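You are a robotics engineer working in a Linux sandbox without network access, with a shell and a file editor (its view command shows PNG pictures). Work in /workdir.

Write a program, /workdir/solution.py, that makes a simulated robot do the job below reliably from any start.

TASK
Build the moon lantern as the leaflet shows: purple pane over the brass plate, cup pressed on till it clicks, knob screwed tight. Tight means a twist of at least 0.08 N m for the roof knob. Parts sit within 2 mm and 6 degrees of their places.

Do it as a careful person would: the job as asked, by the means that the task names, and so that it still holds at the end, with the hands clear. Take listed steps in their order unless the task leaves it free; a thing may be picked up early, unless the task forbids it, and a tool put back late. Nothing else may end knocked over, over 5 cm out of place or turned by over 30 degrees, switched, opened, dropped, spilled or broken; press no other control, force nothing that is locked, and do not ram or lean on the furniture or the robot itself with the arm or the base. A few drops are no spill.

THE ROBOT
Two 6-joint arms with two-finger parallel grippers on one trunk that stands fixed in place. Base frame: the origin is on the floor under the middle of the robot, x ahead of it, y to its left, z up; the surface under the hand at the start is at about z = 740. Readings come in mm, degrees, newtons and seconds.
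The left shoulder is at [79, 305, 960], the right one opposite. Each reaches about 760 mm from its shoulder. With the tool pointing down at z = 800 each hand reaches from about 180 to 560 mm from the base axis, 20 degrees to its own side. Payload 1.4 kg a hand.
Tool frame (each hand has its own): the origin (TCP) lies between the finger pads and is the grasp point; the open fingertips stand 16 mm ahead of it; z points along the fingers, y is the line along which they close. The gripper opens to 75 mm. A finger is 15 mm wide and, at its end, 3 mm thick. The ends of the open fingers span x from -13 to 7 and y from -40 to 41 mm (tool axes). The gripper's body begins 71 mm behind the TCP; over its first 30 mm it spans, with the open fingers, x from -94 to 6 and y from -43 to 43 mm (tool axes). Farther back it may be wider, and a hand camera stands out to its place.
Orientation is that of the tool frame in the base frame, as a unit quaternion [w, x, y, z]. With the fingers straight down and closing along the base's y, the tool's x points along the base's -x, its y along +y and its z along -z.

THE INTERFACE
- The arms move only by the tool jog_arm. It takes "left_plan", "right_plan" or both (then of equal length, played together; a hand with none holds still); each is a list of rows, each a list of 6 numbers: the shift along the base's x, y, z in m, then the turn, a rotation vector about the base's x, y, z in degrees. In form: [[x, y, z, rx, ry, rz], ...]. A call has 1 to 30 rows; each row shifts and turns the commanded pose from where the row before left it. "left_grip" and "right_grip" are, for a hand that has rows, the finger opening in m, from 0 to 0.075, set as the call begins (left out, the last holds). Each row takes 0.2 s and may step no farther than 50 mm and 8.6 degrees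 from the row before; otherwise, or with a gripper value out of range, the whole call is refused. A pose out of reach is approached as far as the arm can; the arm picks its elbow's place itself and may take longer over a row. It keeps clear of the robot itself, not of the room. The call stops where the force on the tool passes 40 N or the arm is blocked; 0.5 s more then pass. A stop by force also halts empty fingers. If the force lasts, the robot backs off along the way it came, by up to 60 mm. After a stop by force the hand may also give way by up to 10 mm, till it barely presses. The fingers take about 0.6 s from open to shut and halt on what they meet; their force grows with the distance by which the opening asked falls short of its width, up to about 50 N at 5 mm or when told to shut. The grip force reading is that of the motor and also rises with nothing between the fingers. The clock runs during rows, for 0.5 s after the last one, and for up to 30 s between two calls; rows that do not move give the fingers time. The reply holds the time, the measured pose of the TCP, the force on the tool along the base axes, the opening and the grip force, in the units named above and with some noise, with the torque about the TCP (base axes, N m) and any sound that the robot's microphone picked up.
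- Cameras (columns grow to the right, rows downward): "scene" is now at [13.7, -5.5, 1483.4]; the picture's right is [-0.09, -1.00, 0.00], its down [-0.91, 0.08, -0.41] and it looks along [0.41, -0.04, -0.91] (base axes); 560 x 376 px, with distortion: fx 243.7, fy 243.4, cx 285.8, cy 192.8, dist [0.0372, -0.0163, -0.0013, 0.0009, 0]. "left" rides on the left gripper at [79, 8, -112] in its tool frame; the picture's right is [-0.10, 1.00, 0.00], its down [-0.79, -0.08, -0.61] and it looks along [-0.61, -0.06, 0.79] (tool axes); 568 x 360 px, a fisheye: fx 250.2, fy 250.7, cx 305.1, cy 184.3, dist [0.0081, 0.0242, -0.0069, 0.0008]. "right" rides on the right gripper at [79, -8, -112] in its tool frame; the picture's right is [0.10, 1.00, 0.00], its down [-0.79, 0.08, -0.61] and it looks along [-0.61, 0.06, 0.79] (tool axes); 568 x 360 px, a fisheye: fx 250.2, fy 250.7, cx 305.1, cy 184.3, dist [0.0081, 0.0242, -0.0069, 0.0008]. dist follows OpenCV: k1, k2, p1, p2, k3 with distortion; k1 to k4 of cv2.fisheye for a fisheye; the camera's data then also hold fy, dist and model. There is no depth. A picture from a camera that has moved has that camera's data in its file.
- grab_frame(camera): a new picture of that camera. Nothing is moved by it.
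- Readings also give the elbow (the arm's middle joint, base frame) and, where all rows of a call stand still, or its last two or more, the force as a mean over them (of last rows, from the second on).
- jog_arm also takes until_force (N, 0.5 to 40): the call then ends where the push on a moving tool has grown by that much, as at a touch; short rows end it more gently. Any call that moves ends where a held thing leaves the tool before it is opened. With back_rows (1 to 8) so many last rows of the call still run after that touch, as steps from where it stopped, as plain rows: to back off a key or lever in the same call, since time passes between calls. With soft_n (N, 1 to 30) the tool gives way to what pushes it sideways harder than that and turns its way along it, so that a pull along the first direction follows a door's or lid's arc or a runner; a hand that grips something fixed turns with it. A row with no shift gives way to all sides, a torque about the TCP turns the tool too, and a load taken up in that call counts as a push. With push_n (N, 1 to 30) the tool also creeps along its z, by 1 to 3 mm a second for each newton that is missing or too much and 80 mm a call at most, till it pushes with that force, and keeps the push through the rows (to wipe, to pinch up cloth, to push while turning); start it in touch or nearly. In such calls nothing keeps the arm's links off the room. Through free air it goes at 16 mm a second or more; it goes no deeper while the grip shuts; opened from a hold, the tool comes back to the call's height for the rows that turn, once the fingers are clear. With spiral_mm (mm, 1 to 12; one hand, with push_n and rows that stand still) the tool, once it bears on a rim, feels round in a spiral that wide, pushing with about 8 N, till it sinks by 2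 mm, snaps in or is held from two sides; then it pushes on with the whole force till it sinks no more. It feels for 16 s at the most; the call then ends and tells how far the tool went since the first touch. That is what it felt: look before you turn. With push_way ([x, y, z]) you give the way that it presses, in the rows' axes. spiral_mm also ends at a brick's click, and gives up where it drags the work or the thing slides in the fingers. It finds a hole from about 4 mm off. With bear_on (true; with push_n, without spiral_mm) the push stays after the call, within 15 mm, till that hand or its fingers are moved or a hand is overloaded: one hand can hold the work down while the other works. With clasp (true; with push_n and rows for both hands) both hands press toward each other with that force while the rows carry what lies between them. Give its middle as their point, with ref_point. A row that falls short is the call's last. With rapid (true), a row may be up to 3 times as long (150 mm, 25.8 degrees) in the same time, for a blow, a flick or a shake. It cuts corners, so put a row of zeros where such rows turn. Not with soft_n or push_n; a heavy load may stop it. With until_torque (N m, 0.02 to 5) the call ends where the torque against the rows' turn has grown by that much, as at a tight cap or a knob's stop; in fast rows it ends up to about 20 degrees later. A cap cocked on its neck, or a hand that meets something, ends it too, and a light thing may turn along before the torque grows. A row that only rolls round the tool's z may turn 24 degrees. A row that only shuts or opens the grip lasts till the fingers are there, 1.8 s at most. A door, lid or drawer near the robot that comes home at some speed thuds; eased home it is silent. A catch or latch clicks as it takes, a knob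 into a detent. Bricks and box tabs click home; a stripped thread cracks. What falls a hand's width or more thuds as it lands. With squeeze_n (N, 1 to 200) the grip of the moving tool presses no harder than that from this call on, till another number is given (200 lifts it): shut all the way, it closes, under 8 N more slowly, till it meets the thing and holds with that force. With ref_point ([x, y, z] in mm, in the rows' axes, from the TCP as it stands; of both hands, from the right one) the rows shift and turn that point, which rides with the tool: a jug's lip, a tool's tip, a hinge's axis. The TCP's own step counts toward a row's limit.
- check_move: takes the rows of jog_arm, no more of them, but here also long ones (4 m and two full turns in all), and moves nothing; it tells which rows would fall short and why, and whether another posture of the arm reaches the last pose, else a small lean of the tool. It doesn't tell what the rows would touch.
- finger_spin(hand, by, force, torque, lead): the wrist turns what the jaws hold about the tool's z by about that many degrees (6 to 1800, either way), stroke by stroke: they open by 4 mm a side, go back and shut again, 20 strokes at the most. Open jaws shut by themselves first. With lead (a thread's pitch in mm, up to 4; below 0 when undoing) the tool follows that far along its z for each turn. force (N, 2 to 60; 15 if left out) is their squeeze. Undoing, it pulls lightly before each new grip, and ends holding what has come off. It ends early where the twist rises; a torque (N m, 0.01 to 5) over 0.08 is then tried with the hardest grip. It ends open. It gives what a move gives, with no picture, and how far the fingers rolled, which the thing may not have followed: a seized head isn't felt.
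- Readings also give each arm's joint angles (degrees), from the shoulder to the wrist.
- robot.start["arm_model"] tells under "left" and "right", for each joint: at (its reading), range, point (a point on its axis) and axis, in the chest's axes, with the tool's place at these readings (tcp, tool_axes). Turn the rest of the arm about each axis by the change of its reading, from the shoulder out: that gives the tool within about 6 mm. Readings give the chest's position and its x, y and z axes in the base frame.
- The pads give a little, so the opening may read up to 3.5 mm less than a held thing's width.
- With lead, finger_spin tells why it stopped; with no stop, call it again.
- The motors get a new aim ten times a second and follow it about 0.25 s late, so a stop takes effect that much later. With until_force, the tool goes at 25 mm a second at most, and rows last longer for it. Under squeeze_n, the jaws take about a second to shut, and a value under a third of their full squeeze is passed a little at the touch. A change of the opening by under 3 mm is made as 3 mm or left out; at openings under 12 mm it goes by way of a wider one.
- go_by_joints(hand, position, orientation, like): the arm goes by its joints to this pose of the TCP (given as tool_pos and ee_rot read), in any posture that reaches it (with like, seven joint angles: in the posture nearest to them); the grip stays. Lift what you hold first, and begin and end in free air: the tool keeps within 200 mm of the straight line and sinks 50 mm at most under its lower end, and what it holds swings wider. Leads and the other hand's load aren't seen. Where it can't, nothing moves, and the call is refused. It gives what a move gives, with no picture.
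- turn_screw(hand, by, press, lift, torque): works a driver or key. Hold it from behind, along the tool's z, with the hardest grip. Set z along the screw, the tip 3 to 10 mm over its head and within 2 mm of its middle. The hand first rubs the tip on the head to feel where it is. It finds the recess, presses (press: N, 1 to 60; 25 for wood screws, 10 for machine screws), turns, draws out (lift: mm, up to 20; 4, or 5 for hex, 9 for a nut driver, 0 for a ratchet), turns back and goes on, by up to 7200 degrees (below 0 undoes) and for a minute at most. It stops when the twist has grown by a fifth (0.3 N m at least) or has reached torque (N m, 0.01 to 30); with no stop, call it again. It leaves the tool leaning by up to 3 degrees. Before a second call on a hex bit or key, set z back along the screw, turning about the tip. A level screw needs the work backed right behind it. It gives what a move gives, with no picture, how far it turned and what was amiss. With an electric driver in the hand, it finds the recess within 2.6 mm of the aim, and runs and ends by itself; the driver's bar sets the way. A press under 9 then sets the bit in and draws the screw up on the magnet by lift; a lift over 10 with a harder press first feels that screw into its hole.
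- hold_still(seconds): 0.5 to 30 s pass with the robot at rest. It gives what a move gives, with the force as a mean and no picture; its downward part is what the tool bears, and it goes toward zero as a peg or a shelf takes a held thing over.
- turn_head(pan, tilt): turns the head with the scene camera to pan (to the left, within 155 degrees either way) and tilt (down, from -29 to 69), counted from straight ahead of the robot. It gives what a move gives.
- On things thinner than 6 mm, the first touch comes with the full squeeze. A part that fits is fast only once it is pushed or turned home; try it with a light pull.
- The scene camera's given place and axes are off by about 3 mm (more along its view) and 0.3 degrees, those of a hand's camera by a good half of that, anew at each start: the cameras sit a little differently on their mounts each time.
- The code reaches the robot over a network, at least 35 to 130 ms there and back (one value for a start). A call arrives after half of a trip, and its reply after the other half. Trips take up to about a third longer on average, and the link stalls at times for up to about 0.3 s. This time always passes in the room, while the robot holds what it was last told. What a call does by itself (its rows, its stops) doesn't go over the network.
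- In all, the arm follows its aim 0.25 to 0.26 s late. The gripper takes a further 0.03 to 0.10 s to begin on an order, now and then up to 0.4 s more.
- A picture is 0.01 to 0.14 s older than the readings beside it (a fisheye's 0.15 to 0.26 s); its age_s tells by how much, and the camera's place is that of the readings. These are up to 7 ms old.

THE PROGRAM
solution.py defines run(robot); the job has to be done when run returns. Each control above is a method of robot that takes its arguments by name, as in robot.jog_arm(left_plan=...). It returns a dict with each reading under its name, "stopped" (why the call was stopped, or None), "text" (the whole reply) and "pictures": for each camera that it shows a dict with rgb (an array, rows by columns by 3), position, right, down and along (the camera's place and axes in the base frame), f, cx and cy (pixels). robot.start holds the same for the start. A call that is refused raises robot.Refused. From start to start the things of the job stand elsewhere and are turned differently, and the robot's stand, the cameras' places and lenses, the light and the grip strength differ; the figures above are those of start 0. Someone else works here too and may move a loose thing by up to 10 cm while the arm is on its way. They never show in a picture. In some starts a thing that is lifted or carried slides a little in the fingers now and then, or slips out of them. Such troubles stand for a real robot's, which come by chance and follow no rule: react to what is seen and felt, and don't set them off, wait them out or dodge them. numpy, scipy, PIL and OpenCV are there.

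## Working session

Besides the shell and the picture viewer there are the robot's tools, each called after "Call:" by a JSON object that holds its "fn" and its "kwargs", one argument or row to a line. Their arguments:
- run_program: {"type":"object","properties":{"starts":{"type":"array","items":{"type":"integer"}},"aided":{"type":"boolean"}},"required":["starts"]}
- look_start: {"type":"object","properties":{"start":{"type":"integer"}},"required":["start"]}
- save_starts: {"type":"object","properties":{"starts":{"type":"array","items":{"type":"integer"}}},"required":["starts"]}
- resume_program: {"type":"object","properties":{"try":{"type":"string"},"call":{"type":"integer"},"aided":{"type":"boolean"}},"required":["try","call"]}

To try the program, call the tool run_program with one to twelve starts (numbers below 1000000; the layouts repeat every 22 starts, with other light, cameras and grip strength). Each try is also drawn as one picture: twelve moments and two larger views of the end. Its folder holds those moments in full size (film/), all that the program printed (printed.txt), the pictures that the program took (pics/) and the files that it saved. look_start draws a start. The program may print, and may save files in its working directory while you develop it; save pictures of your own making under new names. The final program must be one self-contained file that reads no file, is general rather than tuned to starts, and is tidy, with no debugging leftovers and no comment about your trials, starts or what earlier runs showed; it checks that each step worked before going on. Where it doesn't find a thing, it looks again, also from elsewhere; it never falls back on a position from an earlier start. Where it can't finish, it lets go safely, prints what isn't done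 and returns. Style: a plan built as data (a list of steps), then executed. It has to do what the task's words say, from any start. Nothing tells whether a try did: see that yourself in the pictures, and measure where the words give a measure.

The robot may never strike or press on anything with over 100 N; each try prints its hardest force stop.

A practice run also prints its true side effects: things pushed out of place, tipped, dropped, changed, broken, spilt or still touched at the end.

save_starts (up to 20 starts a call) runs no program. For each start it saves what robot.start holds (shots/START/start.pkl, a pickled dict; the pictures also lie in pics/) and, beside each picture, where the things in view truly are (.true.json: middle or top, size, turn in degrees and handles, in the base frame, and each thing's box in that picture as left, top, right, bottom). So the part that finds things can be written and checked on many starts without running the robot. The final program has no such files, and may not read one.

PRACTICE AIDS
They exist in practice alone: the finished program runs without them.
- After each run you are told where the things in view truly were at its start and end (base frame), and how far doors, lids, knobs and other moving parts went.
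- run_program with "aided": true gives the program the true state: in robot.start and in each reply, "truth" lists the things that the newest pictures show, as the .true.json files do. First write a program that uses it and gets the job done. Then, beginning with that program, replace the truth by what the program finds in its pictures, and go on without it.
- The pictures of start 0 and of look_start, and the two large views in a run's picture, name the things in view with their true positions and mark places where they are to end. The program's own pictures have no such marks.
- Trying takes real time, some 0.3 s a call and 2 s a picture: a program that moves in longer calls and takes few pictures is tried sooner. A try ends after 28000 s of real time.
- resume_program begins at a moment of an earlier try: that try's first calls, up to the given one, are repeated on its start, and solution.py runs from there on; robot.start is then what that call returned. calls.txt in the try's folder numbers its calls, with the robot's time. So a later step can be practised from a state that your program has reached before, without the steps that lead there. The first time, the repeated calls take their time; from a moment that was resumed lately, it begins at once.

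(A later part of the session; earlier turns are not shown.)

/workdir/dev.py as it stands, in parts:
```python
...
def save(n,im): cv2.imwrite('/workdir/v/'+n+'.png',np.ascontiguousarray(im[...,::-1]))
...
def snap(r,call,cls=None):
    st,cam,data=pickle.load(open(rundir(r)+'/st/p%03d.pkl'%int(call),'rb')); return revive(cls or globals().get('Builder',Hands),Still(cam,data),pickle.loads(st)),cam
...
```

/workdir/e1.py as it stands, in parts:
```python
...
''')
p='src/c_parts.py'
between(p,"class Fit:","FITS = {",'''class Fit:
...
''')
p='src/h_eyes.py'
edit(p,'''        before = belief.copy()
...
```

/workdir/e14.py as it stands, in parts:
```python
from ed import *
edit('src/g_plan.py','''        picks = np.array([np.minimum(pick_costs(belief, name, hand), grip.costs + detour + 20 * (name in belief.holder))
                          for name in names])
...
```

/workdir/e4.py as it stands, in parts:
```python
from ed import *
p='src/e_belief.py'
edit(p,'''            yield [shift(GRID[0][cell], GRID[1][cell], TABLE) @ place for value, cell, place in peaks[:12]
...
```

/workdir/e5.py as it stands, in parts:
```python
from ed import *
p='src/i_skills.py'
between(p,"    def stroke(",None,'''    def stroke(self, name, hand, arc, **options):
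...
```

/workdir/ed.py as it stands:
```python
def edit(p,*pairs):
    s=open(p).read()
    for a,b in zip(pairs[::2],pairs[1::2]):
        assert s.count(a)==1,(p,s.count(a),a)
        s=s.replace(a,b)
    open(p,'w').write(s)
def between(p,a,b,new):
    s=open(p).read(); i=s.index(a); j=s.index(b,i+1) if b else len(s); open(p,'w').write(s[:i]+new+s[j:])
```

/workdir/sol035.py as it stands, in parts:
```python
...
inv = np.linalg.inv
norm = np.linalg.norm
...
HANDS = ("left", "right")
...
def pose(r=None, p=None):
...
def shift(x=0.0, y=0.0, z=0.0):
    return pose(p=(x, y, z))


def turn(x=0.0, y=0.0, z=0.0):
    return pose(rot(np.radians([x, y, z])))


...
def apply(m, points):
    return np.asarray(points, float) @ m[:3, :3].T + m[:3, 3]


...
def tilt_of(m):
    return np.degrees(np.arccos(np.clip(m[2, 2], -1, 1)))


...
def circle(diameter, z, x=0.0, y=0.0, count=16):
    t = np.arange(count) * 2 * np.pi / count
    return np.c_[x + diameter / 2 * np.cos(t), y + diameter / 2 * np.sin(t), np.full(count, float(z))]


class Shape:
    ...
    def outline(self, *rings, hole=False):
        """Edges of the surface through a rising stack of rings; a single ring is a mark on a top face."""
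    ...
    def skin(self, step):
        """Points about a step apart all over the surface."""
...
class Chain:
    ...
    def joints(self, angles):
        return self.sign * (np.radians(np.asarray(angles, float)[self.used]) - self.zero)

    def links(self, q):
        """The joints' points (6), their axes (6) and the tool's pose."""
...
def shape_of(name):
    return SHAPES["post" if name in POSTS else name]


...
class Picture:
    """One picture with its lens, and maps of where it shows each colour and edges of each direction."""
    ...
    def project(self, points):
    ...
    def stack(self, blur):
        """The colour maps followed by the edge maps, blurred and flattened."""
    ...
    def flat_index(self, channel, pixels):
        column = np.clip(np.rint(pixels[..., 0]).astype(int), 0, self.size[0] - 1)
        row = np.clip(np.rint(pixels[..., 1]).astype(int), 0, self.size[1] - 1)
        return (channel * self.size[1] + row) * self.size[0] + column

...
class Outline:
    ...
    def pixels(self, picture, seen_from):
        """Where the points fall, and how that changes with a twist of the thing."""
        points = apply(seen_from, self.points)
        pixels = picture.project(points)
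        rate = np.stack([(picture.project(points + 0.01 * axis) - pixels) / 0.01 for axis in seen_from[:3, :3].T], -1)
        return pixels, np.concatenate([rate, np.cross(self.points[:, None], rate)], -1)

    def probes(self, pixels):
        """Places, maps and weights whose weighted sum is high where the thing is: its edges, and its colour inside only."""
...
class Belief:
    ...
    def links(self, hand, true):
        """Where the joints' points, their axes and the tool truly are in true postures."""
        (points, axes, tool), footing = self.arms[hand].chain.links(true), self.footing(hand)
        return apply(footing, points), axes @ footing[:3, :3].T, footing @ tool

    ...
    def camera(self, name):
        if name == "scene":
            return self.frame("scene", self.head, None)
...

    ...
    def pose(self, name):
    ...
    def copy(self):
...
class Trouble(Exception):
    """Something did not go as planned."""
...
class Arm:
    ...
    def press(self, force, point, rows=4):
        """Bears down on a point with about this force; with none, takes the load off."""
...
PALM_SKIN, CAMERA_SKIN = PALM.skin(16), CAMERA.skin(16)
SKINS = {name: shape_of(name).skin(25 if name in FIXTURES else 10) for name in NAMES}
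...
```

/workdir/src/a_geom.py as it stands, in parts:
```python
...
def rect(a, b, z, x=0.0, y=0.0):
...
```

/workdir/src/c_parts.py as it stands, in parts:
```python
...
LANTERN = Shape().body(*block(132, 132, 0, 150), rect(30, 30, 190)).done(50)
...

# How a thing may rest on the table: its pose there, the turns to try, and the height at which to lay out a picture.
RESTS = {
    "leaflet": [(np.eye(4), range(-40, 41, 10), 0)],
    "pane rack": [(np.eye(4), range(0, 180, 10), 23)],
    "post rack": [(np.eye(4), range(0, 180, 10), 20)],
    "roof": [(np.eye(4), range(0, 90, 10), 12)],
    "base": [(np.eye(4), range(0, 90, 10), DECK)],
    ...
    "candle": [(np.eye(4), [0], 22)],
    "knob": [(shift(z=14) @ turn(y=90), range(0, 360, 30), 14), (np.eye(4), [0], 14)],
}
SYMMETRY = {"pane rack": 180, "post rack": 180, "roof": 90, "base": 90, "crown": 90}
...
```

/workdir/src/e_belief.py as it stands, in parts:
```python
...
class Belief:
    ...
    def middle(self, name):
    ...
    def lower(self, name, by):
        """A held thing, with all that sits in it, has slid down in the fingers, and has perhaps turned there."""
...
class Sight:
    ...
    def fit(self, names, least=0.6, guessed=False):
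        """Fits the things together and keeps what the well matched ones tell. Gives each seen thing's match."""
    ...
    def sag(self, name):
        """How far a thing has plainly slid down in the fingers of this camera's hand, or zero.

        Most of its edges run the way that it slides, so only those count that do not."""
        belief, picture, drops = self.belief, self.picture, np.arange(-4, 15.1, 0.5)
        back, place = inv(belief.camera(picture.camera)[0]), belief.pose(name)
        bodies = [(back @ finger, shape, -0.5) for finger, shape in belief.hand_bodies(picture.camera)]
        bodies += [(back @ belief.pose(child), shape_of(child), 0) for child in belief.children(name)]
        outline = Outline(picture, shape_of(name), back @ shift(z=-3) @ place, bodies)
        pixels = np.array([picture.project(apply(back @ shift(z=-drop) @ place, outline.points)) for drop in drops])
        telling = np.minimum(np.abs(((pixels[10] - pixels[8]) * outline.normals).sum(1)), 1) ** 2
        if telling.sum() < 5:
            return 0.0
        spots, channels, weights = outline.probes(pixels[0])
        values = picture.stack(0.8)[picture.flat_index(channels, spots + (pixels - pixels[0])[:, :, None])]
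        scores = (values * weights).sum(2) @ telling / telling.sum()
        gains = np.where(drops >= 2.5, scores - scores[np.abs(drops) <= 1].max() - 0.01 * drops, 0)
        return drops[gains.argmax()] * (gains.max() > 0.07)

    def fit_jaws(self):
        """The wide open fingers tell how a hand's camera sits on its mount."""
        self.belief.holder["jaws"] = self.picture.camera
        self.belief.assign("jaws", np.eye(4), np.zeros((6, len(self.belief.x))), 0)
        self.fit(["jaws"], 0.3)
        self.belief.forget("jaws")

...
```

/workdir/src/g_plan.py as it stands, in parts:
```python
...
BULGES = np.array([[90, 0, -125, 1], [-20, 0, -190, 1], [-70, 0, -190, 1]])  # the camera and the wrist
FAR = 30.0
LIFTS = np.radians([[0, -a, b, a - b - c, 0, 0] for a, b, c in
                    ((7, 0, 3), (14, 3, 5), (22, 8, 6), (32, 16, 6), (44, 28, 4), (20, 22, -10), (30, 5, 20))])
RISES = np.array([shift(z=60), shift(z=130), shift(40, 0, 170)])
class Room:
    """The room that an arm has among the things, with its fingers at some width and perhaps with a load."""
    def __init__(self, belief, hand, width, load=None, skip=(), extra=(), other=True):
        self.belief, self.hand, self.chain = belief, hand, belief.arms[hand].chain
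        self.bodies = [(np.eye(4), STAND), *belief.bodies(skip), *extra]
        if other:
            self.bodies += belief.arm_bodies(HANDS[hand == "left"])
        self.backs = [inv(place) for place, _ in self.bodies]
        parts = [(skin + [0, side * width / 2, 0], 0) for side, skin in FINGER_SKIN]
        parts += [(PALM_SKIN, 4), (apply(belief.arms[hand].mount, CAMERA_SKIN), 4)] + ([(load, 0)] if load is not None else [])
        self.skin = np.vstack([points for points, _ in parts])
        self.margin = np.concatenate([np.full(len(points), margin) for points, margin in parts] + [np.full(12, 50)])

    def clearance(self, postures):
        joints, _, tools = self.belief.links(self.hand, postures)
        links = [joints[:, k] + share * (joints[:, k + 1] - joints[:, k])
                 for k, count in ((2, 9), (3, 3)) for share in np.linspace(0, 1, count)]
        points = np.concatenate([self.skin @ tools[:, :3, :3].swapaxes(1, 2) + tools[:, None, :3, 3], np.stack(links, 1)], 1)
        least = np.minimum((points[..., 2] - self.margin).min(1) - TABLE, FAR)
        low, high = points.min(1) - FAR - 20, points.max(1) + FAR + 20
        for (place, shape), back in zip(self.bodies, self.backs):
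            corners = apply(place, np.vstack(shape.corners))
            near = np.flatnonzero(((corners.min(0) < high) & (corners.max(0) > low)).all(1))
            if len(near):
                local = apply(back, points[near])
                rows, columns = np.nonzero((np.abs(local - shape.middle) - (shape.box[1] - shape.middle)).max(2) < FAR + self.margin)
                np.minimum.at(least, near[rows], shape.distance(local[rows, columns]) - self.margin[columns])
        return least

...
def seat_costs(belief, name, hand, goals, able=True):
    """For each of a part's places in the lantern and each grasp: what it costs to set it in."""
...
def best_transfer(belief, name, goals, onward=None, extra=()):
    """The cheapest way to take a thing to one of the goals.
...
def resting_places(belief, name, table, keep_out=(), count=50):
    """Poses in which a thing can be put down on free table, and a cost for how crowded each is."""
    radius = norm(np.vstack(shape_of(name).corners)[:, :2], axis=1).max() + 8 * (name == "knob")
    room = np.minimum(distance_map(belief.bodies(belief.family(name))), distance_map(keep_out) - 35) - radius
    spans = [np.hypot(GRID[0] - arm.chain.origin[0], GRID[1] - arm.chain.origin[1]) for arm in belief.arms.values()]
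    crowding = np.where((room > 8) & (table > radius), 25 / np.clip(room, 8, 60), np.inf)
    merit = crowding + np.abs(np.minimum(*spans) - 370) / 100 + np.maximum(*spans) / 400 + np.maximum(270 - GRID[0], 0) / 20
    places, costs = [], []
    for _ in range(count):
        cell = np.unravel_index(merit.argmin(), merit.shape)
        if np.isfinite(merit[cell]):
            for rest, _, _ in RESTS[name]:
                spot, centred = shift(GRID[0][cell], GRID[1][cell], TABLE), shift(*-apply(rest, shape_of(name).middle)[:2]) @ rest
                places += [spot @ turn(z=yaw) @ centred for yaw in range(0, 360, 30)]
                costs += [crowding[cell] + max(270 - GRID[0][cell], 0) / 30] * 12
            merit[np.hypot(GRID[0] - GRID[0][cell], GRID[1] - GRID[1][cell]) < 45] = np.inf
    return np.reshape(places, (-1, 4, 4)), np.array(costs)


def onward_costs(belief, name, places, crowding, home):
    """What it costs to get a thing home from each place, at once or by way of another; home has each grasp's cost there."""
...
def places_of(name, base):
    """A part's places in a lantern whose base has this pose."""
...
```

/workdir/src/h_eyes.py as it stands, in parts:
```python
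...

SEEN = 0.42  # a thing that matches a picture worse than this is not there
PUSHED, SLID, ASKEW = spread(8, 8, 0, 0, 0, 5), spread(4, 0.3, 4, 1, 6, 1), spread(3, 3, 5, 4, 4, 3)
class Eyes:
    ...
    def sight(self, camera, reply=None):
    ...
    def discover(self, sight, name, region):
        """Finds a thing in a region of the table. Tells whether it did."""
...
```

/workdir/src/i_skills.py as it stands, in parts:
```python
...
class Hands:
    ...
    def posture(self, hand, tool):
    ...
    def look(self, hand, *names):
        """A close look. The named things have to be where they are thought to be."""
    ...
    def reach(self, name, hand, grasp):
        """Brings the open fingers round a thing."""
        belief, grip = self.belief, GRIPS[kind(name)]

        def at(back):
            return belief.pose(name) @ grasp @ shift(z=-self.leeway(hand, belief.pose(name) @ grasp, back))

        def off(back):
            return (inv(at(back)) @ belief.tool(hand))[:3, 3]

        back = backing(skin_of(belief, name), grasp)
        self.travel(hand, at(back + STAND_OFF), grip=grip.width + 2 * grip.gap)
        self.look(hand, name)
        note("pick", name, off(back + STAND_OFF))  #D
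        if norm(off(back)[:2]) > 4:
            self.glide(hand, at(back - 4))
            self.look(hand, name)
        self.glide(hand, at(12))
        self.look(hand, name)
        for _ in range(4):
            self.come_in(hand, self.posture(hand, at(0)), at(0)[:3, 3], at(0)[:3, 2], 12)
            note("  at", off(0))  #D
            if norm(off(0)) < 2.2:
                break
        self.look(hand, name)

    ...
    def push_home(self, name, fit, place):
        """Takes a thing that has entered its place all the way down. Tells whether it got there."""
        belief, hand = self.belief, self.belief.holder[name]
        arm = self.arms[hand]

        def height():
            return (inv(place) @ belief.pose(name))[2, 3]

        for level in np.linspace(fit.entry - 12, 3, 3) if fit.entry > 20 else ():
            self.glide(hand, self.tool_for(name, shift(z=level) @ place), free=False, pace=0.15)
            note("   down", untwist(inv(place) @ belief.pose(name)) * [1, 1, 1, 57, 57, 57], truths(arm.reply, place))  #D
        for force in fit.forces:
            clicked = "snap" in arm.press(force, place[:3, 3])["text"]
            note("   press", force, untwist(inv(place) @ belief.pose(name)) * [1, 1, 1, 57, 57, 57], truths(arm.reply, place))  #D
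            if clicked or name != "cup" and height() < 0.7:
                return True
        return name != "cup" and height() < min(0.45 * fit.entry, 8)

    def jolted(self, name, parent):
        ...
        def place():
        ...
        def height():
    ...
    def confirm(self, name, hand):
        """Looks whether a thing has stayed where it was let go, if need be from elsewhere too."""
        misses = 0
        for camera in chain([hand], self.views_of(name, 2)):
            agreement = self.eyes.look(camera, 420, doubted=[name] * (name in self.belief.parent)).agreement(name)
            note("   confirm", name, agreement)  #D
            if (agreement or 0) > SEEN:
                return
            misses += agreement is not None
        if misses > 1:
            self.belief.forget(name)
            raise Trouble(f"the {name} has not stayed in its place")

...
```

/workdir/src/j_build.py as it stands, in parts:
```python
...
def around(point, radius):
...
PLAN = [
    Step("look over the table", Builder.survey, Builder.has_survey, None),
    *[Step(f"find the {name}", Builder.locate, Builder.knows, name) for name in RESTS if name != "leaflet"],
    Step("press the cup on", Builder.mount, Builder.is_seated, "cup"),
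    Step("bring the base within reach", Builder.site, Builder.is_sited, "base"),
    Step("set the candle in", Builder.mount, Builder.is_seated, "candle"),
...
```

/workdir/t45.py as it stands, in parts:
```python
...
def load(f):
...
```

```bash
cd /workdir && cat > t52.py <<'E'
from dev import *
h,cam=snap('035_start86',418); b=h.belief; q=b.posture('left'); P,A,T=b.links('left',q); print(np.degrees(q),'\n',P.round(),'\n',A.round(2),'\n',T.round(2))
im=cv2.imread('runs/036_start86/pics/471_scene.png')[...,::-1]; d=json.load(open('runs/036_start86/pics/471_scene.json')); d['rgb']=im
p=Picture('scene',d); b.head=p.told; back=inv(b.camera('scene')[0]); s=7
big=cv2.resize((255*(im/255.)**.55).astype(np.uint8),None,fx=s,fy=s,interpolation=cv2.INTER_CUBIC); raw=big.copy()
def dots(pts,c,r=2):
    for u in (p.project(apply(back,pts))+.5)*s-.5: cv2.circle(big,tuple(np.round(u).astype(int)),r,c,-1)
dots(P,(255,0,0),5); dots(apply(T,PALM_SKIN),(0,255,0),1); dots(apply(T@b.arms['left'].mount,CAMERA_SKIN),(0,255,255),1); dots(apply(b.pose('roof'),SKINS['roof']),(255,255,0),1)
for k in (3,4): dots(P[k]+np.linspace(-50,50,11)[:,None]*A[k],(255,0,255),2)
x0,y0,x1,y1=225,160,335,260
save('a',np.hstack([raw[y0*s:y1*s,x0*s:x1*s],big[y0*s:y1*s,x0*s:x1*s]]))
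roof=apply(b.pose('roof'),shape_of('roof').skin(3))
for k in (3,4,5):
    dd=norm(roof-P[k],axis=1); print(k,dd.min().round(),roof[dd.argmin()].round(), apply(inv(T),roof[dd.argmin()]).round())
print(apply(inv(T),P).round())
E
python t52.py
```

```text
[-44.59  31.61 124.01  32.37 -10.27  43.69] 
 [[  63.  306.  959.]
 [  77.  291.  960.]
 [ 173.  195. 1186.]
 [ 286.   85.  989.]
 [ 280.   92.  915.]
 [ 280.   92.  915.]] 
 [[-0.01  0.    1.  ]
 [ 0.7   0.71  0.01]
 [ 0.7   0.71  0.01]
 [ 0.7   0.71  0.01]
 [-0.71  0.7   0.13]
 [ 0.04  0.22 -0.97]] 
 [[ -0.02   1.     0.04 285.54]
 [  0.97   0.01   0.22 172.  ]
 [  0.22   0.04  -0.97 763.21]
 [  0.     0.     0.     1.  ]]
3 127.0 [308. -20. 922.] [-153.   26. -196.]
4 82.0 [292.  20. 878.] [-123.   10. -146.]
5 82.0 [292.  20. 878.] [-123.   10. -146.]
[[ 179. -212. -170.]
 [ 165. -198. -173.]
 [ 118.  -94. -411.]
 [ -35.   10. -239.]
 [ -44.   -0. -166.]
 [ -44.   -0. -166.]]
```

View /workdir/v/a.png

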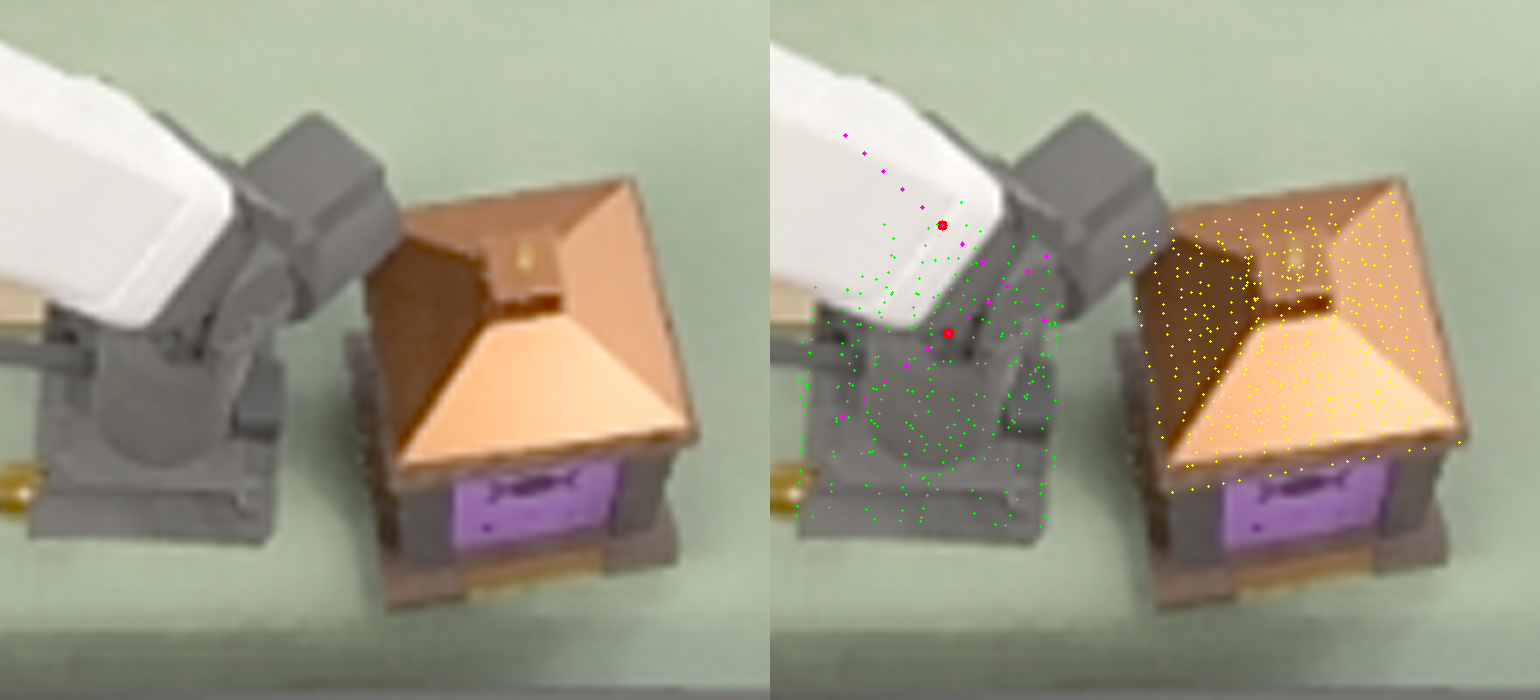

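```bash
cd /workdir && cat >> t52.py <<'E'
big=raw.copy()
ax=-A[4]; side=A[3]; up=np.cross(ax,side); print(ax,side,up)
F=pose(np.c_[side,up,ax],P[4])
for z,c in((45,(0,255,0)),(70,(255,255,0)),(95,(255,0,0))):
    r=rect(58,58,z); 
    for a,bb in zip(r,np.roll(r,1,0)): dots(apply(F,np.linspace(a,bb,15)),c,1)
save('a',np.hstack([raw[y0*s:y1*s,x0*s:x1*s],big[y0*s:y1*s,x0*s:x1*s]]))
print(apply(inv(F),apply(b.pose('roof'),rect(112,112,12))).round())
E
python t52.py | tail -6; cat src/b_kin.py; grep -n "def \|^class " src/a_geom.py
```

```text
 [ -44.   -0. -166.]]
[ 0.71 -0.7  -0.13] [0.7  0.71 0.01] [ 0.09 -0.1   0.99]
[[  -2.  -26.   93.]
 [ -94.  -33.   28.]
 [-158.  -21.  119.]
 [ -67.  -13.  183.]]


# ---------------------------------------------------------------- arm kinematics

SHOULDER_OFFSET, UPPER_ARM, FOREARM, WRIST = 20.0, 264.0, np.array([-60.0, 0.0, 245.0]), 74.0
TCP_FROM_WRIST = np.array([44.0, 0.0, 166.3])


def about(axis, angle):
    """Rotations about one base axis, for an array of angles."""
    i, j = (axis + 1) % 3, (axis + 2) % 3
    r = np.zeros(np.shape(angle) + (3, 3))
    r[..., axis, axis] = 1
    r[..., i, i] = r[..., j, j] = np.cos(angle)
    r[..., j, i] = np.sin(angle)
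    r[..., i, j] = -r[..., j, i]
    return r


class Chain:
    """One arm. Joints, in radians: azimuth, three pitches, side tilt and roll. Works on arrays of postures."""

    def __init__(self, start, hand):
        model, used = start["arm_model"][hand], [0, 1, 3, 4, 5, 6]
        self.used, self.side = used, 1 if hand == "left" else -1
        self.sign = np.array([-self.side, 1, 1, 1, -self.side, -self.side])
        self.zero = np.radians([0, 0, 0, 0, 90, 0])
        self.low, self.high = np.sort([self.joints(column) for column in np.array(model["range"]).T], axis=0)
        self.high[3] -= np.radians(5)  # the wrist meets its stop before its reading shows it
        self.origin = np.array(start["chest position"]) + [*model["point"][0][:2], model["point"][1][2]]

    def joints(self, angles):
        return self.sign * (np.radians(np.asarray(angles, float)[self.used]) - self.zero)

    def links(self, q):
        """The joints' points (6), their axes (6) and the tool's pose."""
        q = np.asarray(q)
        swing = about(2, q[..., 0])
        upper, fore, wrist = (swing @ about(1, q[..., 1:k].sum(-1)) for k in (2, 3, 4))
        tilted = wrist @ about(0, q[..., 4])
        points = [self.origin + 0 * swing[..., 0]]
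        for step in (SHOULDER_OFFSET * swing[..., 0], UPPER_ARM * upper[..., 2], fore @ FOREARM, WRIST * wrist[..., 2]):
            points.append(points[-1] + step)
        tool = np.zeros(q.shape[:-1] + (4, 4))
        tool[..., :3, :3] = tilted @ about(2, q[..., 5])
        tool[..., :3, 3] = points[-1] + tool[..., :3, :3] @ TCP_FROM_WRIST
        tool[..., 3, 3] = 1
        axes = [swing[..., 2]] + [swing[..., 1]] * 3 + [wrist[..., 0], tilted[..., 2]]
        return np.stack(points + points[-1:], -2), np.stack(axes, -2), tool

    def tool(self, q):
        return self.links(q)[2]

    def jacobian(self, q):
        points, axes, tool = self.links(q)
        return np.vstack([np.cross(axes, tool[:3, 3] - points).T, axes.T])

    def solve(self, tool):
        """Postures for tool poses, and how many degrees each keeps from the limits (below zero: out of reach)."""
        r = tool[..., :3, :3]
        wrist = tool[..., :3, 3] - r @ TCP_FROM_WRIST - self.origin
        azimuth = np.arctan2(wrist[..., 1], wrist[..., 0])
        r = about(2, -azimuth) @ r
        pitch = np.arctan2(r[..., 0, 2], r[..., 2, 2]) % (2 * np.pi)
        out = np.hypot(wrist[..., 0], wrist[..., 1]) - SHOULDER_OFFSET - WRIST * np.sin(pitch)
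        up = wrist[..., 2] - WRIST * np.cos(pitch)
        fore, span = norm(FOREARM), np.hypot(out, up)
        cos = (span ** 2 - UPPER_ARM ** 2 - fore ** 2) / (2 * UPPER_ARM * fore)
        bend = np.arccos(np.clip(cos, -1, 1))
        shoulder = np.arctan2(out, up) - np.arctan2(fore * np.sin(bend), UPPER_ARM + fore * np.cos(bend))
        elbow = bend - np.arctan2(FOREARM[0], FOREARM[2])
        q = np.stack([azimuth, shoulder, elbow, pitch - shoulder - elbow,
                      -np.arcsin(np.clip(r[..., 1, 2], -1, 1)), np.arctan2(r[..., 1, 0], r[..., 1, 1])], -1)
        return q, np.where(cos > 1, -10 - 100 * (cos - 1), self.room(q))

    def room(self, q):
        straight = np.degrees(q[..., 2] + np.arctan2(FOREARM[0], FOREARM[2]))
        return np.minimum(np.degrees(np.minimum(q - self.low, self.high - q).min(-1)), (straight - 15) / 2)
40:def unit(v):
44:def rot(w):
52:def rotvec(r):
56:def pose(r=None, p=None):
65:def shift(x=0.0, y=0.0, z=0.0):
69:def turn(x=0.0, y=0.0, z=0.0):
73:def twist(v):
77:def untwist(m):
81:def cross_matrix(v):
85:def adjoint(m):
93:def apply(m, points):
97:def yaw_of(m):
101:def tilt_of(m):
105:def wrap(angle, period=360.0):
109:def spread(x, y, z, rx, ry, rz):
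116:def rect(a, b, z, x=0.0, y=0.0):
120:def circle(diameter, z, x=0.0, y=0.0, count=16):
125:class Shape:
128:    def __init__(self):
131:    def solid(self, *rings, colour=None):
139:    def outline(self, *rings, hole=False):
155:    def body(self, *rings, colour=None):
158:    def done(self, step=2.5):
173:    def hit(self, eye, ends, grow=0.0):
191:    def distance(self, points):
195:    def skin(self, step):
```

View /workdir/v/a.png

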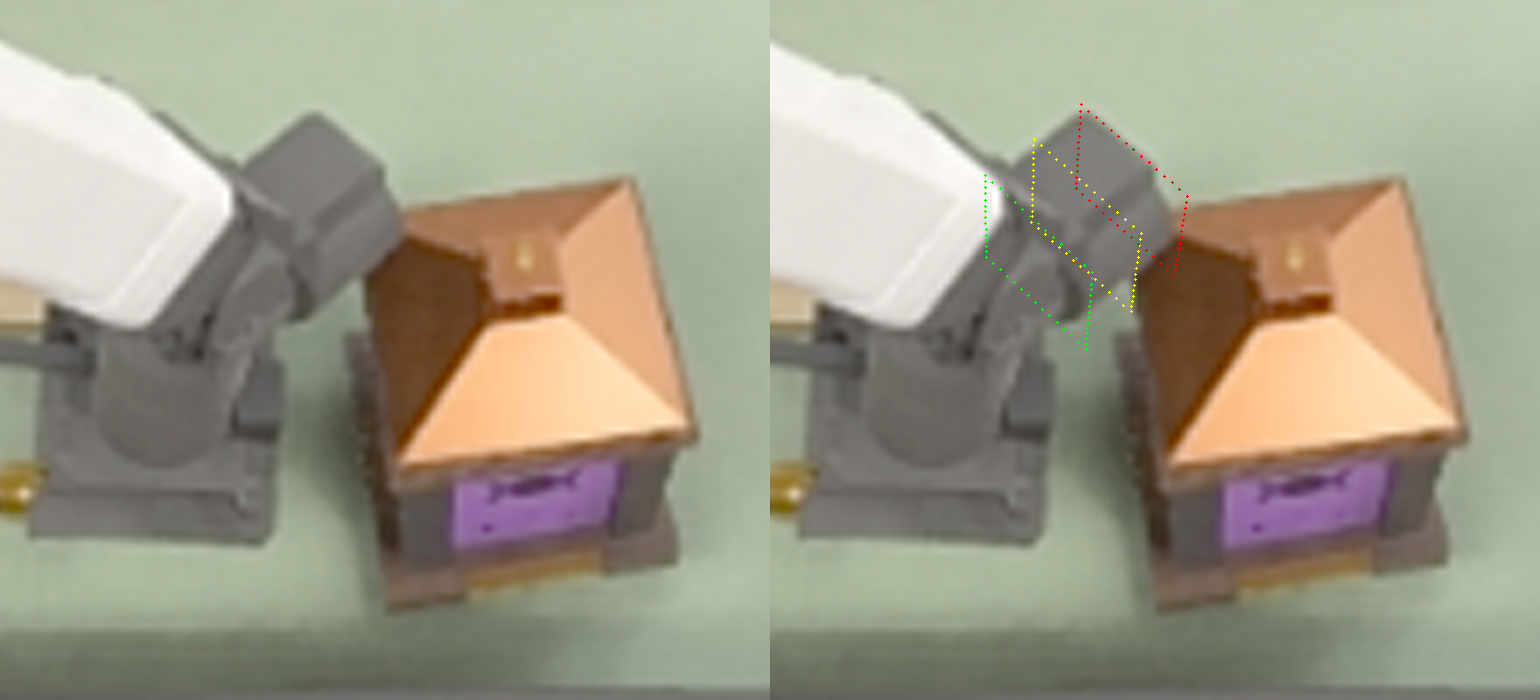

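```bash
cd /workdir && grep -l "leant" runs/*/notes.txt; grep -h ">>" runs/03[1-5]*/notes.txt | sed 's/^\[[0-9]*\] *//; s/[0-9]\+/N/g' | sort | uniq -c | sort -rn | head -20; cat t50.py; cat ed.py
```

```text
runs/035_start86/notes.txt
     39 >> jog_arm ['heard: snap']
      9 >> jog_arm ['stopped in row N (right hand): the torque grew by the amount asked; the commanded pose is now the measured one']
      7 >> jog_arm ['the left forearm leant on something, up to N N']
      2 >> jog_arm ['stopped in row N (right hand): the held thing left the tool; the commanded pose is now the measured one']
      2 >> jog_arm ['stopped in row N (left hand): the torque grew by the amount asked; the commanded pose is now the measured one']
      2 >> jog_arm ['stopped in row N (left hand): the held thing left the tool; the commanded pose is now the measured one']
      1 >> jog_arm ['stopped in row N (right hand): the arm was blocked; the commanded pose is now the measured one']
      1 >> jog_arm ['stopped in row N (left hand): the arm was blocked; the commanded pose is now the measured one']
      1 >> jog_arm ['heard: snap', 'stopped in row N (right hand): the arm was blocked; the commanded pose is now the measured one']
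from t49 import *
import re,glob
near=np.abs(DR)<=1
for pen,thr,eg,pen2 in ((.01,.07,-9,.01),(.01,.07,.05,.004),(.005,.08,.06,.004),(.005,.1,.08,.004),(.01,.05,.06,.004)):
    fp=[];tp=[];miss=0
    for r in R:
        if r['run']=='5/78' and r['n']=='candle' and r['c']>119 or r['w'].sum()<3: continue
        g=r['S']-r['S'][near].max(); e=r['E']-r['E'][near].max()
        ok=(DR>=2.5)&(g-pen*DR>thr)&(e>eg)
        if ok.any():
            d=DR[np.where(ok,g-pen2*DR,-9).argmax()]
            (fp if r['z']<1.5 else tp).append((r['z']-d,'%s/%d %s %.0f'%(r['run'],r['c'],r['n'][:3],d)))
        else: miss+=r['z']>3.5
    print(pen,thr,eg,'tp',len(tp),'err sd %.1f max %.1f'%(np.std([t[0] for t in tp]),np.abs([t[0] for t in tp]).max()),'miss',miss,'fp',[f[1] for f in fp])
H={};C={}
for f in glob.glob('runs/03[345]*/notes.txt'):
    for l in open(f):
        if ' PLAN ' in l: n=l.split('PLAN ')[1].split()[0]; n='pane' if n in('purple','orange','teal','yellow') else n; last=None
        if ' press ' in l: last=eval(l.split()[3])[2]
        if ' confirm ' in l:
            if last is not None: H.setdefault(n,[]).append(last); last=None
            if 'None' not in l: C.setdefault(l.split()[2][:4] if n!='pane' else n,[]).append(float(l.split()[-1]))
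for k in H: print(k,'h',np.percentile(H[k],[0,3,50,97,100]),'conf',np.percentile(C[k[:4]],[0,5,20,50]))
def edit(p,*pairs):
    s=open(p).read()
    for a,b in zip(pairs[::2],pairs[1::2]):
        assert s.count(a)==1,(p,s.count(a),a)
        s=s.replace(a,b)
    open(p,'w').write(s)
def between(p,a,b,new):
    s=open(p).read(); i=s.index(a); j=s.index(b,i+1) if b else len(s); open(p,'w').write(s[:i]+new+s[j:])
```

```bash
cd /workdir && cat > t53.py <<'E'
import glob,numpy as np
H={};C={}
for f in glob.glob('runs/03[345]*/notes.txt'):
    n=None;last=None
    for l in open(f):
        if ' PLAN ' in l: n=l.split('PLAN ')[1].split()[0]; n='pane' if n in('purple','orange','teal','yellow') else n; last=None
        if ']    press ' in l: last=(eval(l.split()[3])[2],f[5:16],l.split()[0])
        if ' confirm ' in l:
            if last is not None: H.setdefault(n,[]).append(last); last=None
            k=l.split()[2]; k='pane' if k in('purple','orange','teal','yellow') else k
            if 'None' not in l: C.setdefault(k,[]).append((float(l.split()[-1]),f[5:16],l.split()[0]))
            else: C.setdefault(k+' none',[]).append((0,f[5:16],l.split()[0]))
for k in H: H[k].sort(); print(k,'h',np.percentile([h[0] for h in H[k]],[0,3,50,97,100]).round(1),H[k][:3],H[k][-2:])
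for k in C: C[k].sort(); print(k,len(C[k]),'conf',np.percentile([h[0] for h in C[k]],[0,5,20,50]).round(2),C[k][:4])
E
python t53.py; cat t49.py | head -30; grep -n "press\|SAG" runs/035_start78/notes.txt | head -20 | cut -c1-200
```

```text
cup h [-10.3  -8.   -4.2  -2.   -1.7] [(-10.3, '034_start62', '[37]'), (-7.4, '035_start81', '[35]'), (-7.1, '035_start73', '[35]')] [(-2.1, '033_start56', '[35]'), (-1.7, '034_start46', '[32]')]
candle h [-6.9 -3.3 -0.2  1.1  1.5] [(-6.9, '035_start78', '[133]'), (-2.4, '034_start48', '[81]'), (-1.8, '034_start62', '[90]')] [(1.0, '033_start60', '[81]'), (1.5, '033_start58', '[64]')]
post h [-4.6 -2.  -0.4  0.7  0.7] [(-4.6, '033_start52', '[189]'), (-2.1, '034_start65', '[135]'), (-2.1, '035_start85', '[172]')] [(0.7, '035_start80', '[92]'), (0.7, '035_start82', '[125]')]
pane h [-1.3 -1.1 -0.1  1.5  3.2] [(-1.3, '035_start80', '[195]'), (-1.3, '035_start80', '[230]'), (-1.2, '034_start54', '[278]')] [(2.5, '035_start85', '[275]'), (3.2, '034_start46', '[260]')]
crown h [-1.2 -1.1  0.1  0.6  0.6] [(-1.2, '035_start85', '[369]'), (-1.1, '033_start60', '[391]'), (-1.1, '035_start82', '[412]')] [(0.6, '035_start80', '[332]'), (0.6, '035_start81', '[402]')]
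roof h [-1.  -0.9  0.2  0.8  1.3] [(-1.0, '033_start58', '[391]'), (-0.9, '035_start71', '[455]'), (-0.6, '035_start93', '[485]')] [(0.7, '035_start85', '[398]'), (1.3, '035_start81', '[429]')]
knob h [-1.1 -1.1 -0.6  1.   2.1] [(-1.1, '034_start48', '[405]'), (-1.1, '035_start81', '[458]'), (-1.0, '035_start78', '[507]')] [(0.6, '035_start82', '[490]'), (2.1, '034_start50', '[464]')]
cup 28 conf [0.66 0.68 0.73 0.78] [(0.66, '035_start71', '[41]'), (0.67, '034_start54', '[41]'), (0.69, '034_start44', '[36]'), (0.73, '033_start60', '[38]')]
candle 28 conf [0.66 0.82 0.87 0.9 ] [(0.66, '035_start78', '[137]'), (0.82, '033_start56', '[115]'), (0.82, '033_start58', '[68]'), (0.84, '035_start81', '[84]')]
post 112 conf [0.79 0.84 0.88 0.92] [(0.79, '035_start81', '[164]'), (0.81, '034_start54', '[180]'), (0.83, '034_start44', '[212]'), (0.83, '034_start45', '[108]')]
pane 110 conf [0.89 0.93 0.95 0.96] [(0.89, '035_start86', '[292]'), (0.9, '034_start54', '[248]'), (0.9, '035_start78', '[309]'), (0.92, '034_start47', '[231]')]
pane none 5 conf [0. 0. 0. 0.] [(0, '033_start56', '[307]'), (0, '033_start58', '[237]'), (0, '035_start73', '[283]'), (0, '035_start78', '[307]')]
crown 32 conf [0.72 0.74 0.77 0.8 ] [(0.72, '035_start86', '[349]'), (0.73, '034_start65', '[64]'), (0.74, '034_start45', '[349]'), (0.76, '035_start79', '[69]')]
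roof 34 conf [0.74 0.83 0.89 0.91] [(0.74, '035_start78', '[484]'), (0.82, '033_start56', '[462]'), (0.84, '034_start50', '[437]'), (0.85, '033_start58', '[395]')]
knob 63 conf [0.52 0.64 0.72 0.86] [(0.52, '033_start55', '[432]'), (0.59, '035_start79', '[431]'), (0.63, '034_start46', '[386]'), (0.64, '033_start56', '[488]')]
base 24 conf [0.6  0.63 0.7  0.75] [(0.6, '034_start62', '[64]'), (0.63, '034_start47', '[60]'), (0.64, '035_start71', '[82]'), (0.67, '033_start49', '[83]')]
import pickle,numpy as np
R=pickle.load(open('t48.pkl','rb')); DR=np.arange(-12,15.1,.5); np.set_printoptions(precision=2,suppress=True,linewidth=200)
for r in R:
    V=r['V'].astype(float)*r['wt']; w=r['w']/r['w'].sum(); r['E']=V[:,:,0]@w/(r['wt'][:,0]@w); r['S']=V.sum(2)@w
    near=np.abs(DR)<=1; g=np.where(DR>=2.5,r['S']-r['S'][near].max()-.01*DR,0); k=g.argmax(); r['g'],r['d']=g[k],DR[k]; r['Eb'],r['E0']=r['E'][k],r['E'][near].max()
if __name__=='__main__':
  print(' | '.join('%s/%d %s z%.0f d%.1f g%.2f E%.2f>%.2f'%(r['run'],r['c'],r['n'][:3],r['z'],r['d'],r['g'],r['E0'],r['Eb']) for r in R if r['g']>.07 and abs(r['z']-r['d'])>2))
  A=np.array([(r['g'],r['E0'],r['Eb']) for r in R if r['g']>.07 and abs(r['z']-r['d'])<=2]); print('true',len(A),np.percentile(np.c_[A,A[:,2]-A[:,1]],[0,10,50],axis=0))
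  print('missed',' | '.join('%s/%d %s z%.0f d%.1f g%.2f'%(r['run'],r['c'],r['n'][:3],r['z'],r['d'],r['g']) for r in R if r['g']<=.07 and abs(r['z'])>3.5)[:1500])
19:[31]    press 6 [-0.8,-1.5,3.1,-0.7,0.4,-0.2] base(450,-210,754/77/0)
20:[32]    press 12 [-0.6,-2.9,-0.5,-0.6,0.2,-0.4] base(449,-210,754/77/0)
22:[33]    press 18 [-1.2,-3.7,-2.4,-0.1,-0.3,-0.2] base(449,-210,754/77/0)
26:[37] ==== MARK press the cup on cpu 10
73:[119]      SAG candle 13.5
76:[123]      SAG candle 6.0
80:[126]      SAG candle 9.5
84:[129]      SAG candle 10.5
90:[133]    press 3 [-15.5,-0.3,-6.9,0.2,3.8,-0.1] base(420,-40,754/91/0)
101:[149]      SAG post 1 6.5
112:[161]    press 4 [-0.7,-0.5,0.4,-1.1,1.0,-0.2] base(420,-40,754/91/0) post(375,3,811/-89/2)
139:[189]    press 4 [-0.8,-0.3,-0.9,1.0,0.8,-0.1] base(420,-40,754/91/0) post(377,-87,811/2/2)
150:[203]      SAG post 3 3.5
162:[216]    press 4 [0.6,0.4,0.6,-0.6,-1.1,0.1] base(420,-40,754/91/0) post(464,5,813/-179/1)
184:[245]    press 4 [-0.1,0.9,-2.0,0.7,-0.8,-0.1] base(420,-40,754/91/0) post(466,-85,811/91/1)
220:[303]    press 3 [0.8,-1.3,-0.3,-0.1,-0.0,0.2] base(420,-40,754/91/0) pane(464,-40,811/91/0)
254:[340]    press 3 [0.5,1.9,-0.3,0.3,0.1,0.1] base(420,-40,754/91/0) pane(465,-40,811/90/0) pane(418,5,811/1/0)
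287:[376]    press 3 [1.5,-0.2,0.0,-0.1,0.4,0.4] base(420,-40,754/91/0) pane(465,-39,811/91/0) pane(420,-86,811/1/0)
319:[411]    press 3 [0.5,-1.7,2.0,0.0,-0.1,-0.0] base(420,-40,754/91/0) pane(419,4,811/1/0) pane(374,-42,813/91/0) pane(420,-85,811/1/0)
320:[412]    press 3 [0.8,-1.7,-0.0,0.1,-0.1,-0.1] base(420,-40,754/91/0) pane(419,4,811/1/0) pane(374,-42,811/91/0) pane(420,-85,811/1/0)
```

```bash
cd /workdir && cat > t54.py <<'E'
import glob,numpy as np
A={};Lat={}
for f in glob.glob('runs/03[345]*/notes.txt'):
    k=0
    for l in open(f):
        if ' PLAN ' in l: n=l.split('PLAN ')[1].split()[0]; n='pane' if n in('purple','orange','teal','yellow') else n
        if '] pick ' in l: k=0
        if ']   at ' in l: A.setdefault(k,[]).append((round(np.linalg.norm(eval(l.split()[2])),1),f[5:16],l.split()[0])); k+=1
        if ']    press ' in l: Lat.setdefault(n,[]).append((round(np.linalg.norm(eval(l.split()[3])[:2]),1),f[5:16],l.split()[0]))
for D in (A,Lat):
  for k in D: D[k].sort(); print(k,len(D[k]),np.percentile([h[0] for h in D[k]],[50,90,99]).round(1),[(float(a),b,c) for a,b,c in D[k][-4:]])
E
python t54.py
```

```text
0 447 [2.1 3.9 6.2] [(6.5, '034_start48', '[20]'), (6.6, '035_start73', '[461]'), (8.0, '034_start61', '[83]'), (14.7, '035_start86', '[414]')]
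1 212 [1.7 2.8 4.5] [(3.8, '034_start61', '[404]'), (4.6, '035_start80', '[371]'), (5.7, '035_start82', '[189]'), (15.6, '035_start86', '[415]')]
2 50 [1.6 2.9 9.7] [(2.9, '035_start79', '[77]'), (3.3, '034_start61', '[405]'), (3.9, '034_start62', '[50]'), (15.2, '035_start86', '[416]')]
3 16 [ 1.5  2.1 13.2] [(1.8, '034_start61', '[139]'), (2.0, '035_start80', '[373]'), (2.2, '035_start75', '[177]'), (15.1, '035_start86', '[417]')]
cup 106 [2.1 4.9 8.4] [(6.6, '035_start82', '[35]'), (7.1, '034_start61', '[39]'), (8.5, '035_start93', '[35]'), (9.7, '035_start85', '[39]')]
candle 60 [1.9 3.3 9.2] [(4.6, '035_start80', '[66]'), (4.6, '035_start80', '[67]'), (4.8, '035_start80', '[68]'), (15.5, '035_start78', '[133]')]
post 196 [1.2 2.4 4.3] [(3.2, '035_start93', '[161]'), (4.3, '035_start81', '[246]'), (4.3, '035_start81', '[247]'), (4.5, '035_start81', '[248]')]
pane 174 [1.6 2.4 4. ] [(3.7, '035_start71', '[384]'), (3.9, '034_start61', '[310]'), (4.1, '035_start71', '[385]'), (4.5, '034_start61', '[309]')]
crown 41 [1.4 2.1 2.7] [(2.2, '034_start61', '[366]'), (2.4, '035_start82', '[410]'), (2.5, '033_start60', '[390]'), (2.8, '034_start44', '[365]')]
roof 37 [1.  1.7 2.2] [(1.7, '034_start61', '[389]'), (1.8, '033_start52', '[403]'), (2.1, '034_start62', '[378]'), (2.3, '033_start58', '[391]')]
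knob 27 [1.  1.9 2.2] [(1.9, '033_start60', '[463]'), (1.9, '034_start50', '[463]'), (2.1, '033_start56', '[484]'), (2.2, '035_start73', '[503]')]
```

```bash
cd /workdir && python - <<'E'
from ed import *
between('src/e_belief.py','        if telling.sum() < 5:','    def fit_jaws','''        if telling.sum() < 3:
            return 0.0
        spots, channels, weights = outline.probes(pixels[0])
        values = picture.stack(0.8)[picture.flat_index(channels, spots + (pixels - pixels[0])[:, :, None])] * weights
        scores = np.array([values.sum(2) @ telling / telling.sum(), values[..., 0] @ telling / (weights[:, 0] @ telling)])
        gains, edge_gains = scores - scores[:, np.abs(drops) <= 1].max(1, keepdims=True)
        plain = (drops >= 2.5) & (gains - 0.01 * drops > 0.07) & (edge_gains > 0.05)
        return drops[np.where(plain, gains - 0.004 * drops, 0).argmax()] * plain.any()

''')
edit('src/i_skills.py',
'''            if norm(off(0)) < 2.2:
                break
''','''            if norm(off(0)) > 11:
                raise Trouble(f"the {hand} arm is held up on its way to the {name}")
            if norm(off(0)) < 2.2:
                break
''',
'''        for force in fit.forces:
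            clicked = "snap" in arm.press(force, place[:3, 3])["text"]
''','''        for force in fit.forces:
            before, clicked = height(), "snap" in arm.press(force, place[:3, 3])["text"]
''',
'''            if clicked or name != "cup" and height() < 0.7:
                return True
        return name != "cup" and height() < min(0.45 * fit.entry, 8)
''','''            if name == "cup" and clicked:
                return True
            if name != "cup" and height() < 0.7 and before - height() < 1.5:
                break
        if name != "cup" and height() < -6:  # it sits higher in the fingers than it seemed to
            belief.lower(name, height())
            return False
        aside = norm((inv(place) @ belief.pose(name))[:2, 3])
        return name != "cup" and height() < min(0.45 * fit.entry, 8) and before - height() < 4 and aside < 8
''',
'''            if (agreement or 0) > SEEN:
                return
            misses += agreement is not None
''','''            if (agreement or 0) > (SEEN if misses else SURE):
                return
            misses += agreement is not None
''')
edit('src/h_eyes.py','SEEN = 0.42  # a thing that matches a picture worse than this is not there','SEEN, SURE = 0.42, 0.7  # a thing that matches a picture worse than the first is not there; worse than the second, in doubt')
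edit('src/c_parts.py','''    "knob": [(shift(z=14) @ turn(y=90), range(0, 360, 30), 14), (np.eye(4), [0], 14)],
''','''    "knob": [(shift(z=14) @ turn(y=90), range(0, 360, 30), 14), (np.eye(4), [0], 14),
             (shift(z=12.5) @ turn(y=129) @ shift(z=-17.5), range(0, 360, 30), 14)],
''','''# How a thing may rest on the table: its pose there, the turns to try, and the height at which to lay out a picture.
''','''# How a thing may rest on the table: its pose there, the turns to try, and the height at which to lay out a picture.
# Only the first two poses are fit to put it down in.
''')
edit('src/g_plan.py','for rest, _, _ in RESTS[name]:','for rest, _, _ in RESTS[name][:2]:',
'[np.full(12, 50)]','[np.full(13, 50)]',
'''        joints, _, tools = self.belief.links(self.hand, postures)
        links = [joints[:, k] + share * (joints[:, k + 1] - joints[:, k])
                 for k, count in ((2, 9), (3, 3)) for share in np.linspace(0, 1, count)]
''','''        joints, axes, tools = self.belief.links(self.hand, postures)
        links = [joints[:, k] + share * (joints[:, k + 1] - joints[:, k])
                 for k, count in ((2, 9), (3, 3)) for share in np.linspace(0, 1, count)]
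        links.append(joints[:, 4] - WRIST_MOTOR * axes[:, 4])
''','FAR = 30.0\n','FAR = 30.0\nWRIST_MOTOR = 56.0  # how far its middle stands out along the axis of the side tilt\n')
E
cat > t55.py <<'E'
from dev import *
h,cam=snap('035_start86',418); b=h.belief; q=b.posture('left'); R=Room(b,'left',52,skip=['knob'],other=False); print('clearance',R.clearance(q[None]))
h,cam=snap('035_start86',447); b=h.belief
t=time.time(); print(h.eyes.discover(h.eyes.look(cam,420,['knob']),'knob',around(b.middle('knob'),60)), b.pose('knob')[:3,2], b.middle('knob'), tilt_of(b.pose('knob')),time.time()-t)
base=b.pose('base'); tr=best_transfer(b,'knob',places_of('knob',base)); print(tr.cost)
places,crowding=resting_places(b,'knob',h.eyes.table,[(base,LANTERN)]); home=[seat_costs(b,'knob',hand,places_of('knob',base)).min(0) for hand in HANDS]
tr=best_transfer(b,'knob',places,onward_costs(b,'knob',places,crowding,home)); print(tr.cost,tr.hand,places[tr.goal] if tr.hand else None, b.pose('knob')@tr.grasp if tr.hand else None)
for run,c in (('035_start78',(119,123,126,129)),('034_start50',())):
    for k in c:
        h,cam=snap(run,k); print(k,h.eyes.sight(cam).sag('candle'))
E
python t55.py; cat t48.py | head -30; cat t18.py
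```

```text
clearance [-16.11]
True [-0.41 -0.66 -0.63] [339.61 152.76 752.5 ] 128.9992306381389 1.0797603130340576
inf
inf None None None
119 -0.0
123 6.0
126 9.5
129 10.5
# sag curves for every own-camera look of a held part
from dev import *
import multiprocessing as mp
t=open('/workdir/t34.py').read(); exec(t[t.index('TN='):t.index("def err")]); TN['base']='lantern base'; MID['base']=14
DR=np.arange(-12,15.1,.5)
def test(d):
    run=d.split('/')[-1]; rows=[]; L=pickle.load(open(d+'/log.pkl','rb')); prev=None
    for f in sorted(glob.glob(d+'/st/p*.pkl')):
        c=int(f[-7:-4]); h,cam=snap(run,c); b=h.belief; n=h.held(cam) if cam!='scene' else None
        first=n!=prev; prev=n
        if not n: continue
        m=apply(b.pose(n),[0,0,MID[kind(n)]]); T=[t for t in L[c-1][3]['truth'] if t['name']==TN[kind(n)]]
        if not T: continue
        z=m[2]-min(T,key=lambda t:norm(t['centre']-m))['centre'][2]
        S=h.eyes.sight(cam); p=S.picture; back=inv(b.camera(cam)[0])
        o=Outline(p,shape_of(n),back@shift(z=-3)@b.pose(n),[(back@pl,sh,-.5) for pl,sh in b.hand_bodies(cam)]+[(back@b.pose(m),shape_of(m),0) for m in b.children(n)])
        px=np.array([p.project(apply(back@shift(z=-s)@b.pose(n),o.points)) for s in DR])
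        w=np.minimum(np.abs(((px[26]-px[24])*o.normals).sum(1)),1)**2
        spots,ch,wt=o.probes(px[0]); V=p.stack(.8)[p.flat_index(ch,spots+(px-px[0])[:,:,None])]
        rows.append(dict(run=run[2]+'/'+run[-2:],c=c,n=n,z=z,V=V.astype(np.float16),wt=wt,w=w,rim=o.rim,first=first,lean=180-tilt_of(b.tool(cam)),inside=((px>2)&(px<p.size-3)).all(2)))
    return rows
if __name__=='__main__':
    with mp.Pool(2) as P: R=sum(P.map(test,sorted(glob.glob('/workdir/runs/03[345]*')),1),[])
    pickle.dump(R,open('t48.pkl','wb')); print(len(R))
# offline dry run of the planning side: skills are replaced by belief updates
from lay import *
import dev
class Dry(Builder):
    def pick(s,name,hand,grasp): s.belief.parent.pop(name,None); s.last=(hand,grasp)
    def put_down(s,name,place): s.belief.put(name,place,spread(1,1,0,0,0,1))
    def insert(s,name,parent,off): s.belief.join(name,parent,off,PLAY[kind(name)])
    def slide(s,rack,place):
        r=best_handle(s.belief,rack,place); dev.note('slide',r.cost,r.hand,r.goal); s.belief.put(rack,place,spread(1,1,0,0,0,1))
    def inspect(s,name): pass
    def recover(s): raise SystemExit
dev.mark=lambda t:0
dev.truths=lambda *a:''
for k in map(int,sys.argv[1:]) if sys.argv[1:] else range(22):
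    h,b=layout(k,Dry); h.robot.Refused=Trouble; out=[]; t=time.time()
    def note(*a):
        a=[np.round(x).astype(int).tolist() if isinstance(x,np.ndarray) else round(float(x),1) if isinstance(x,float) else x for x in a]
        out.append('%s:%s%s'%(a[1][:2],a[2],(a[3] or '-')[0]) if a[0]=='PLAN' else '<'+' '.join(map(str,a)).replace(', ',',')+'>')
    dev.note=note
    try: carry_out(h,PLAN[1:-2])
    except SystemExit: out.append('FAILED')
    print(k,'%.0fs'%(time.time()-t),' '.join(out),flush=True)
```

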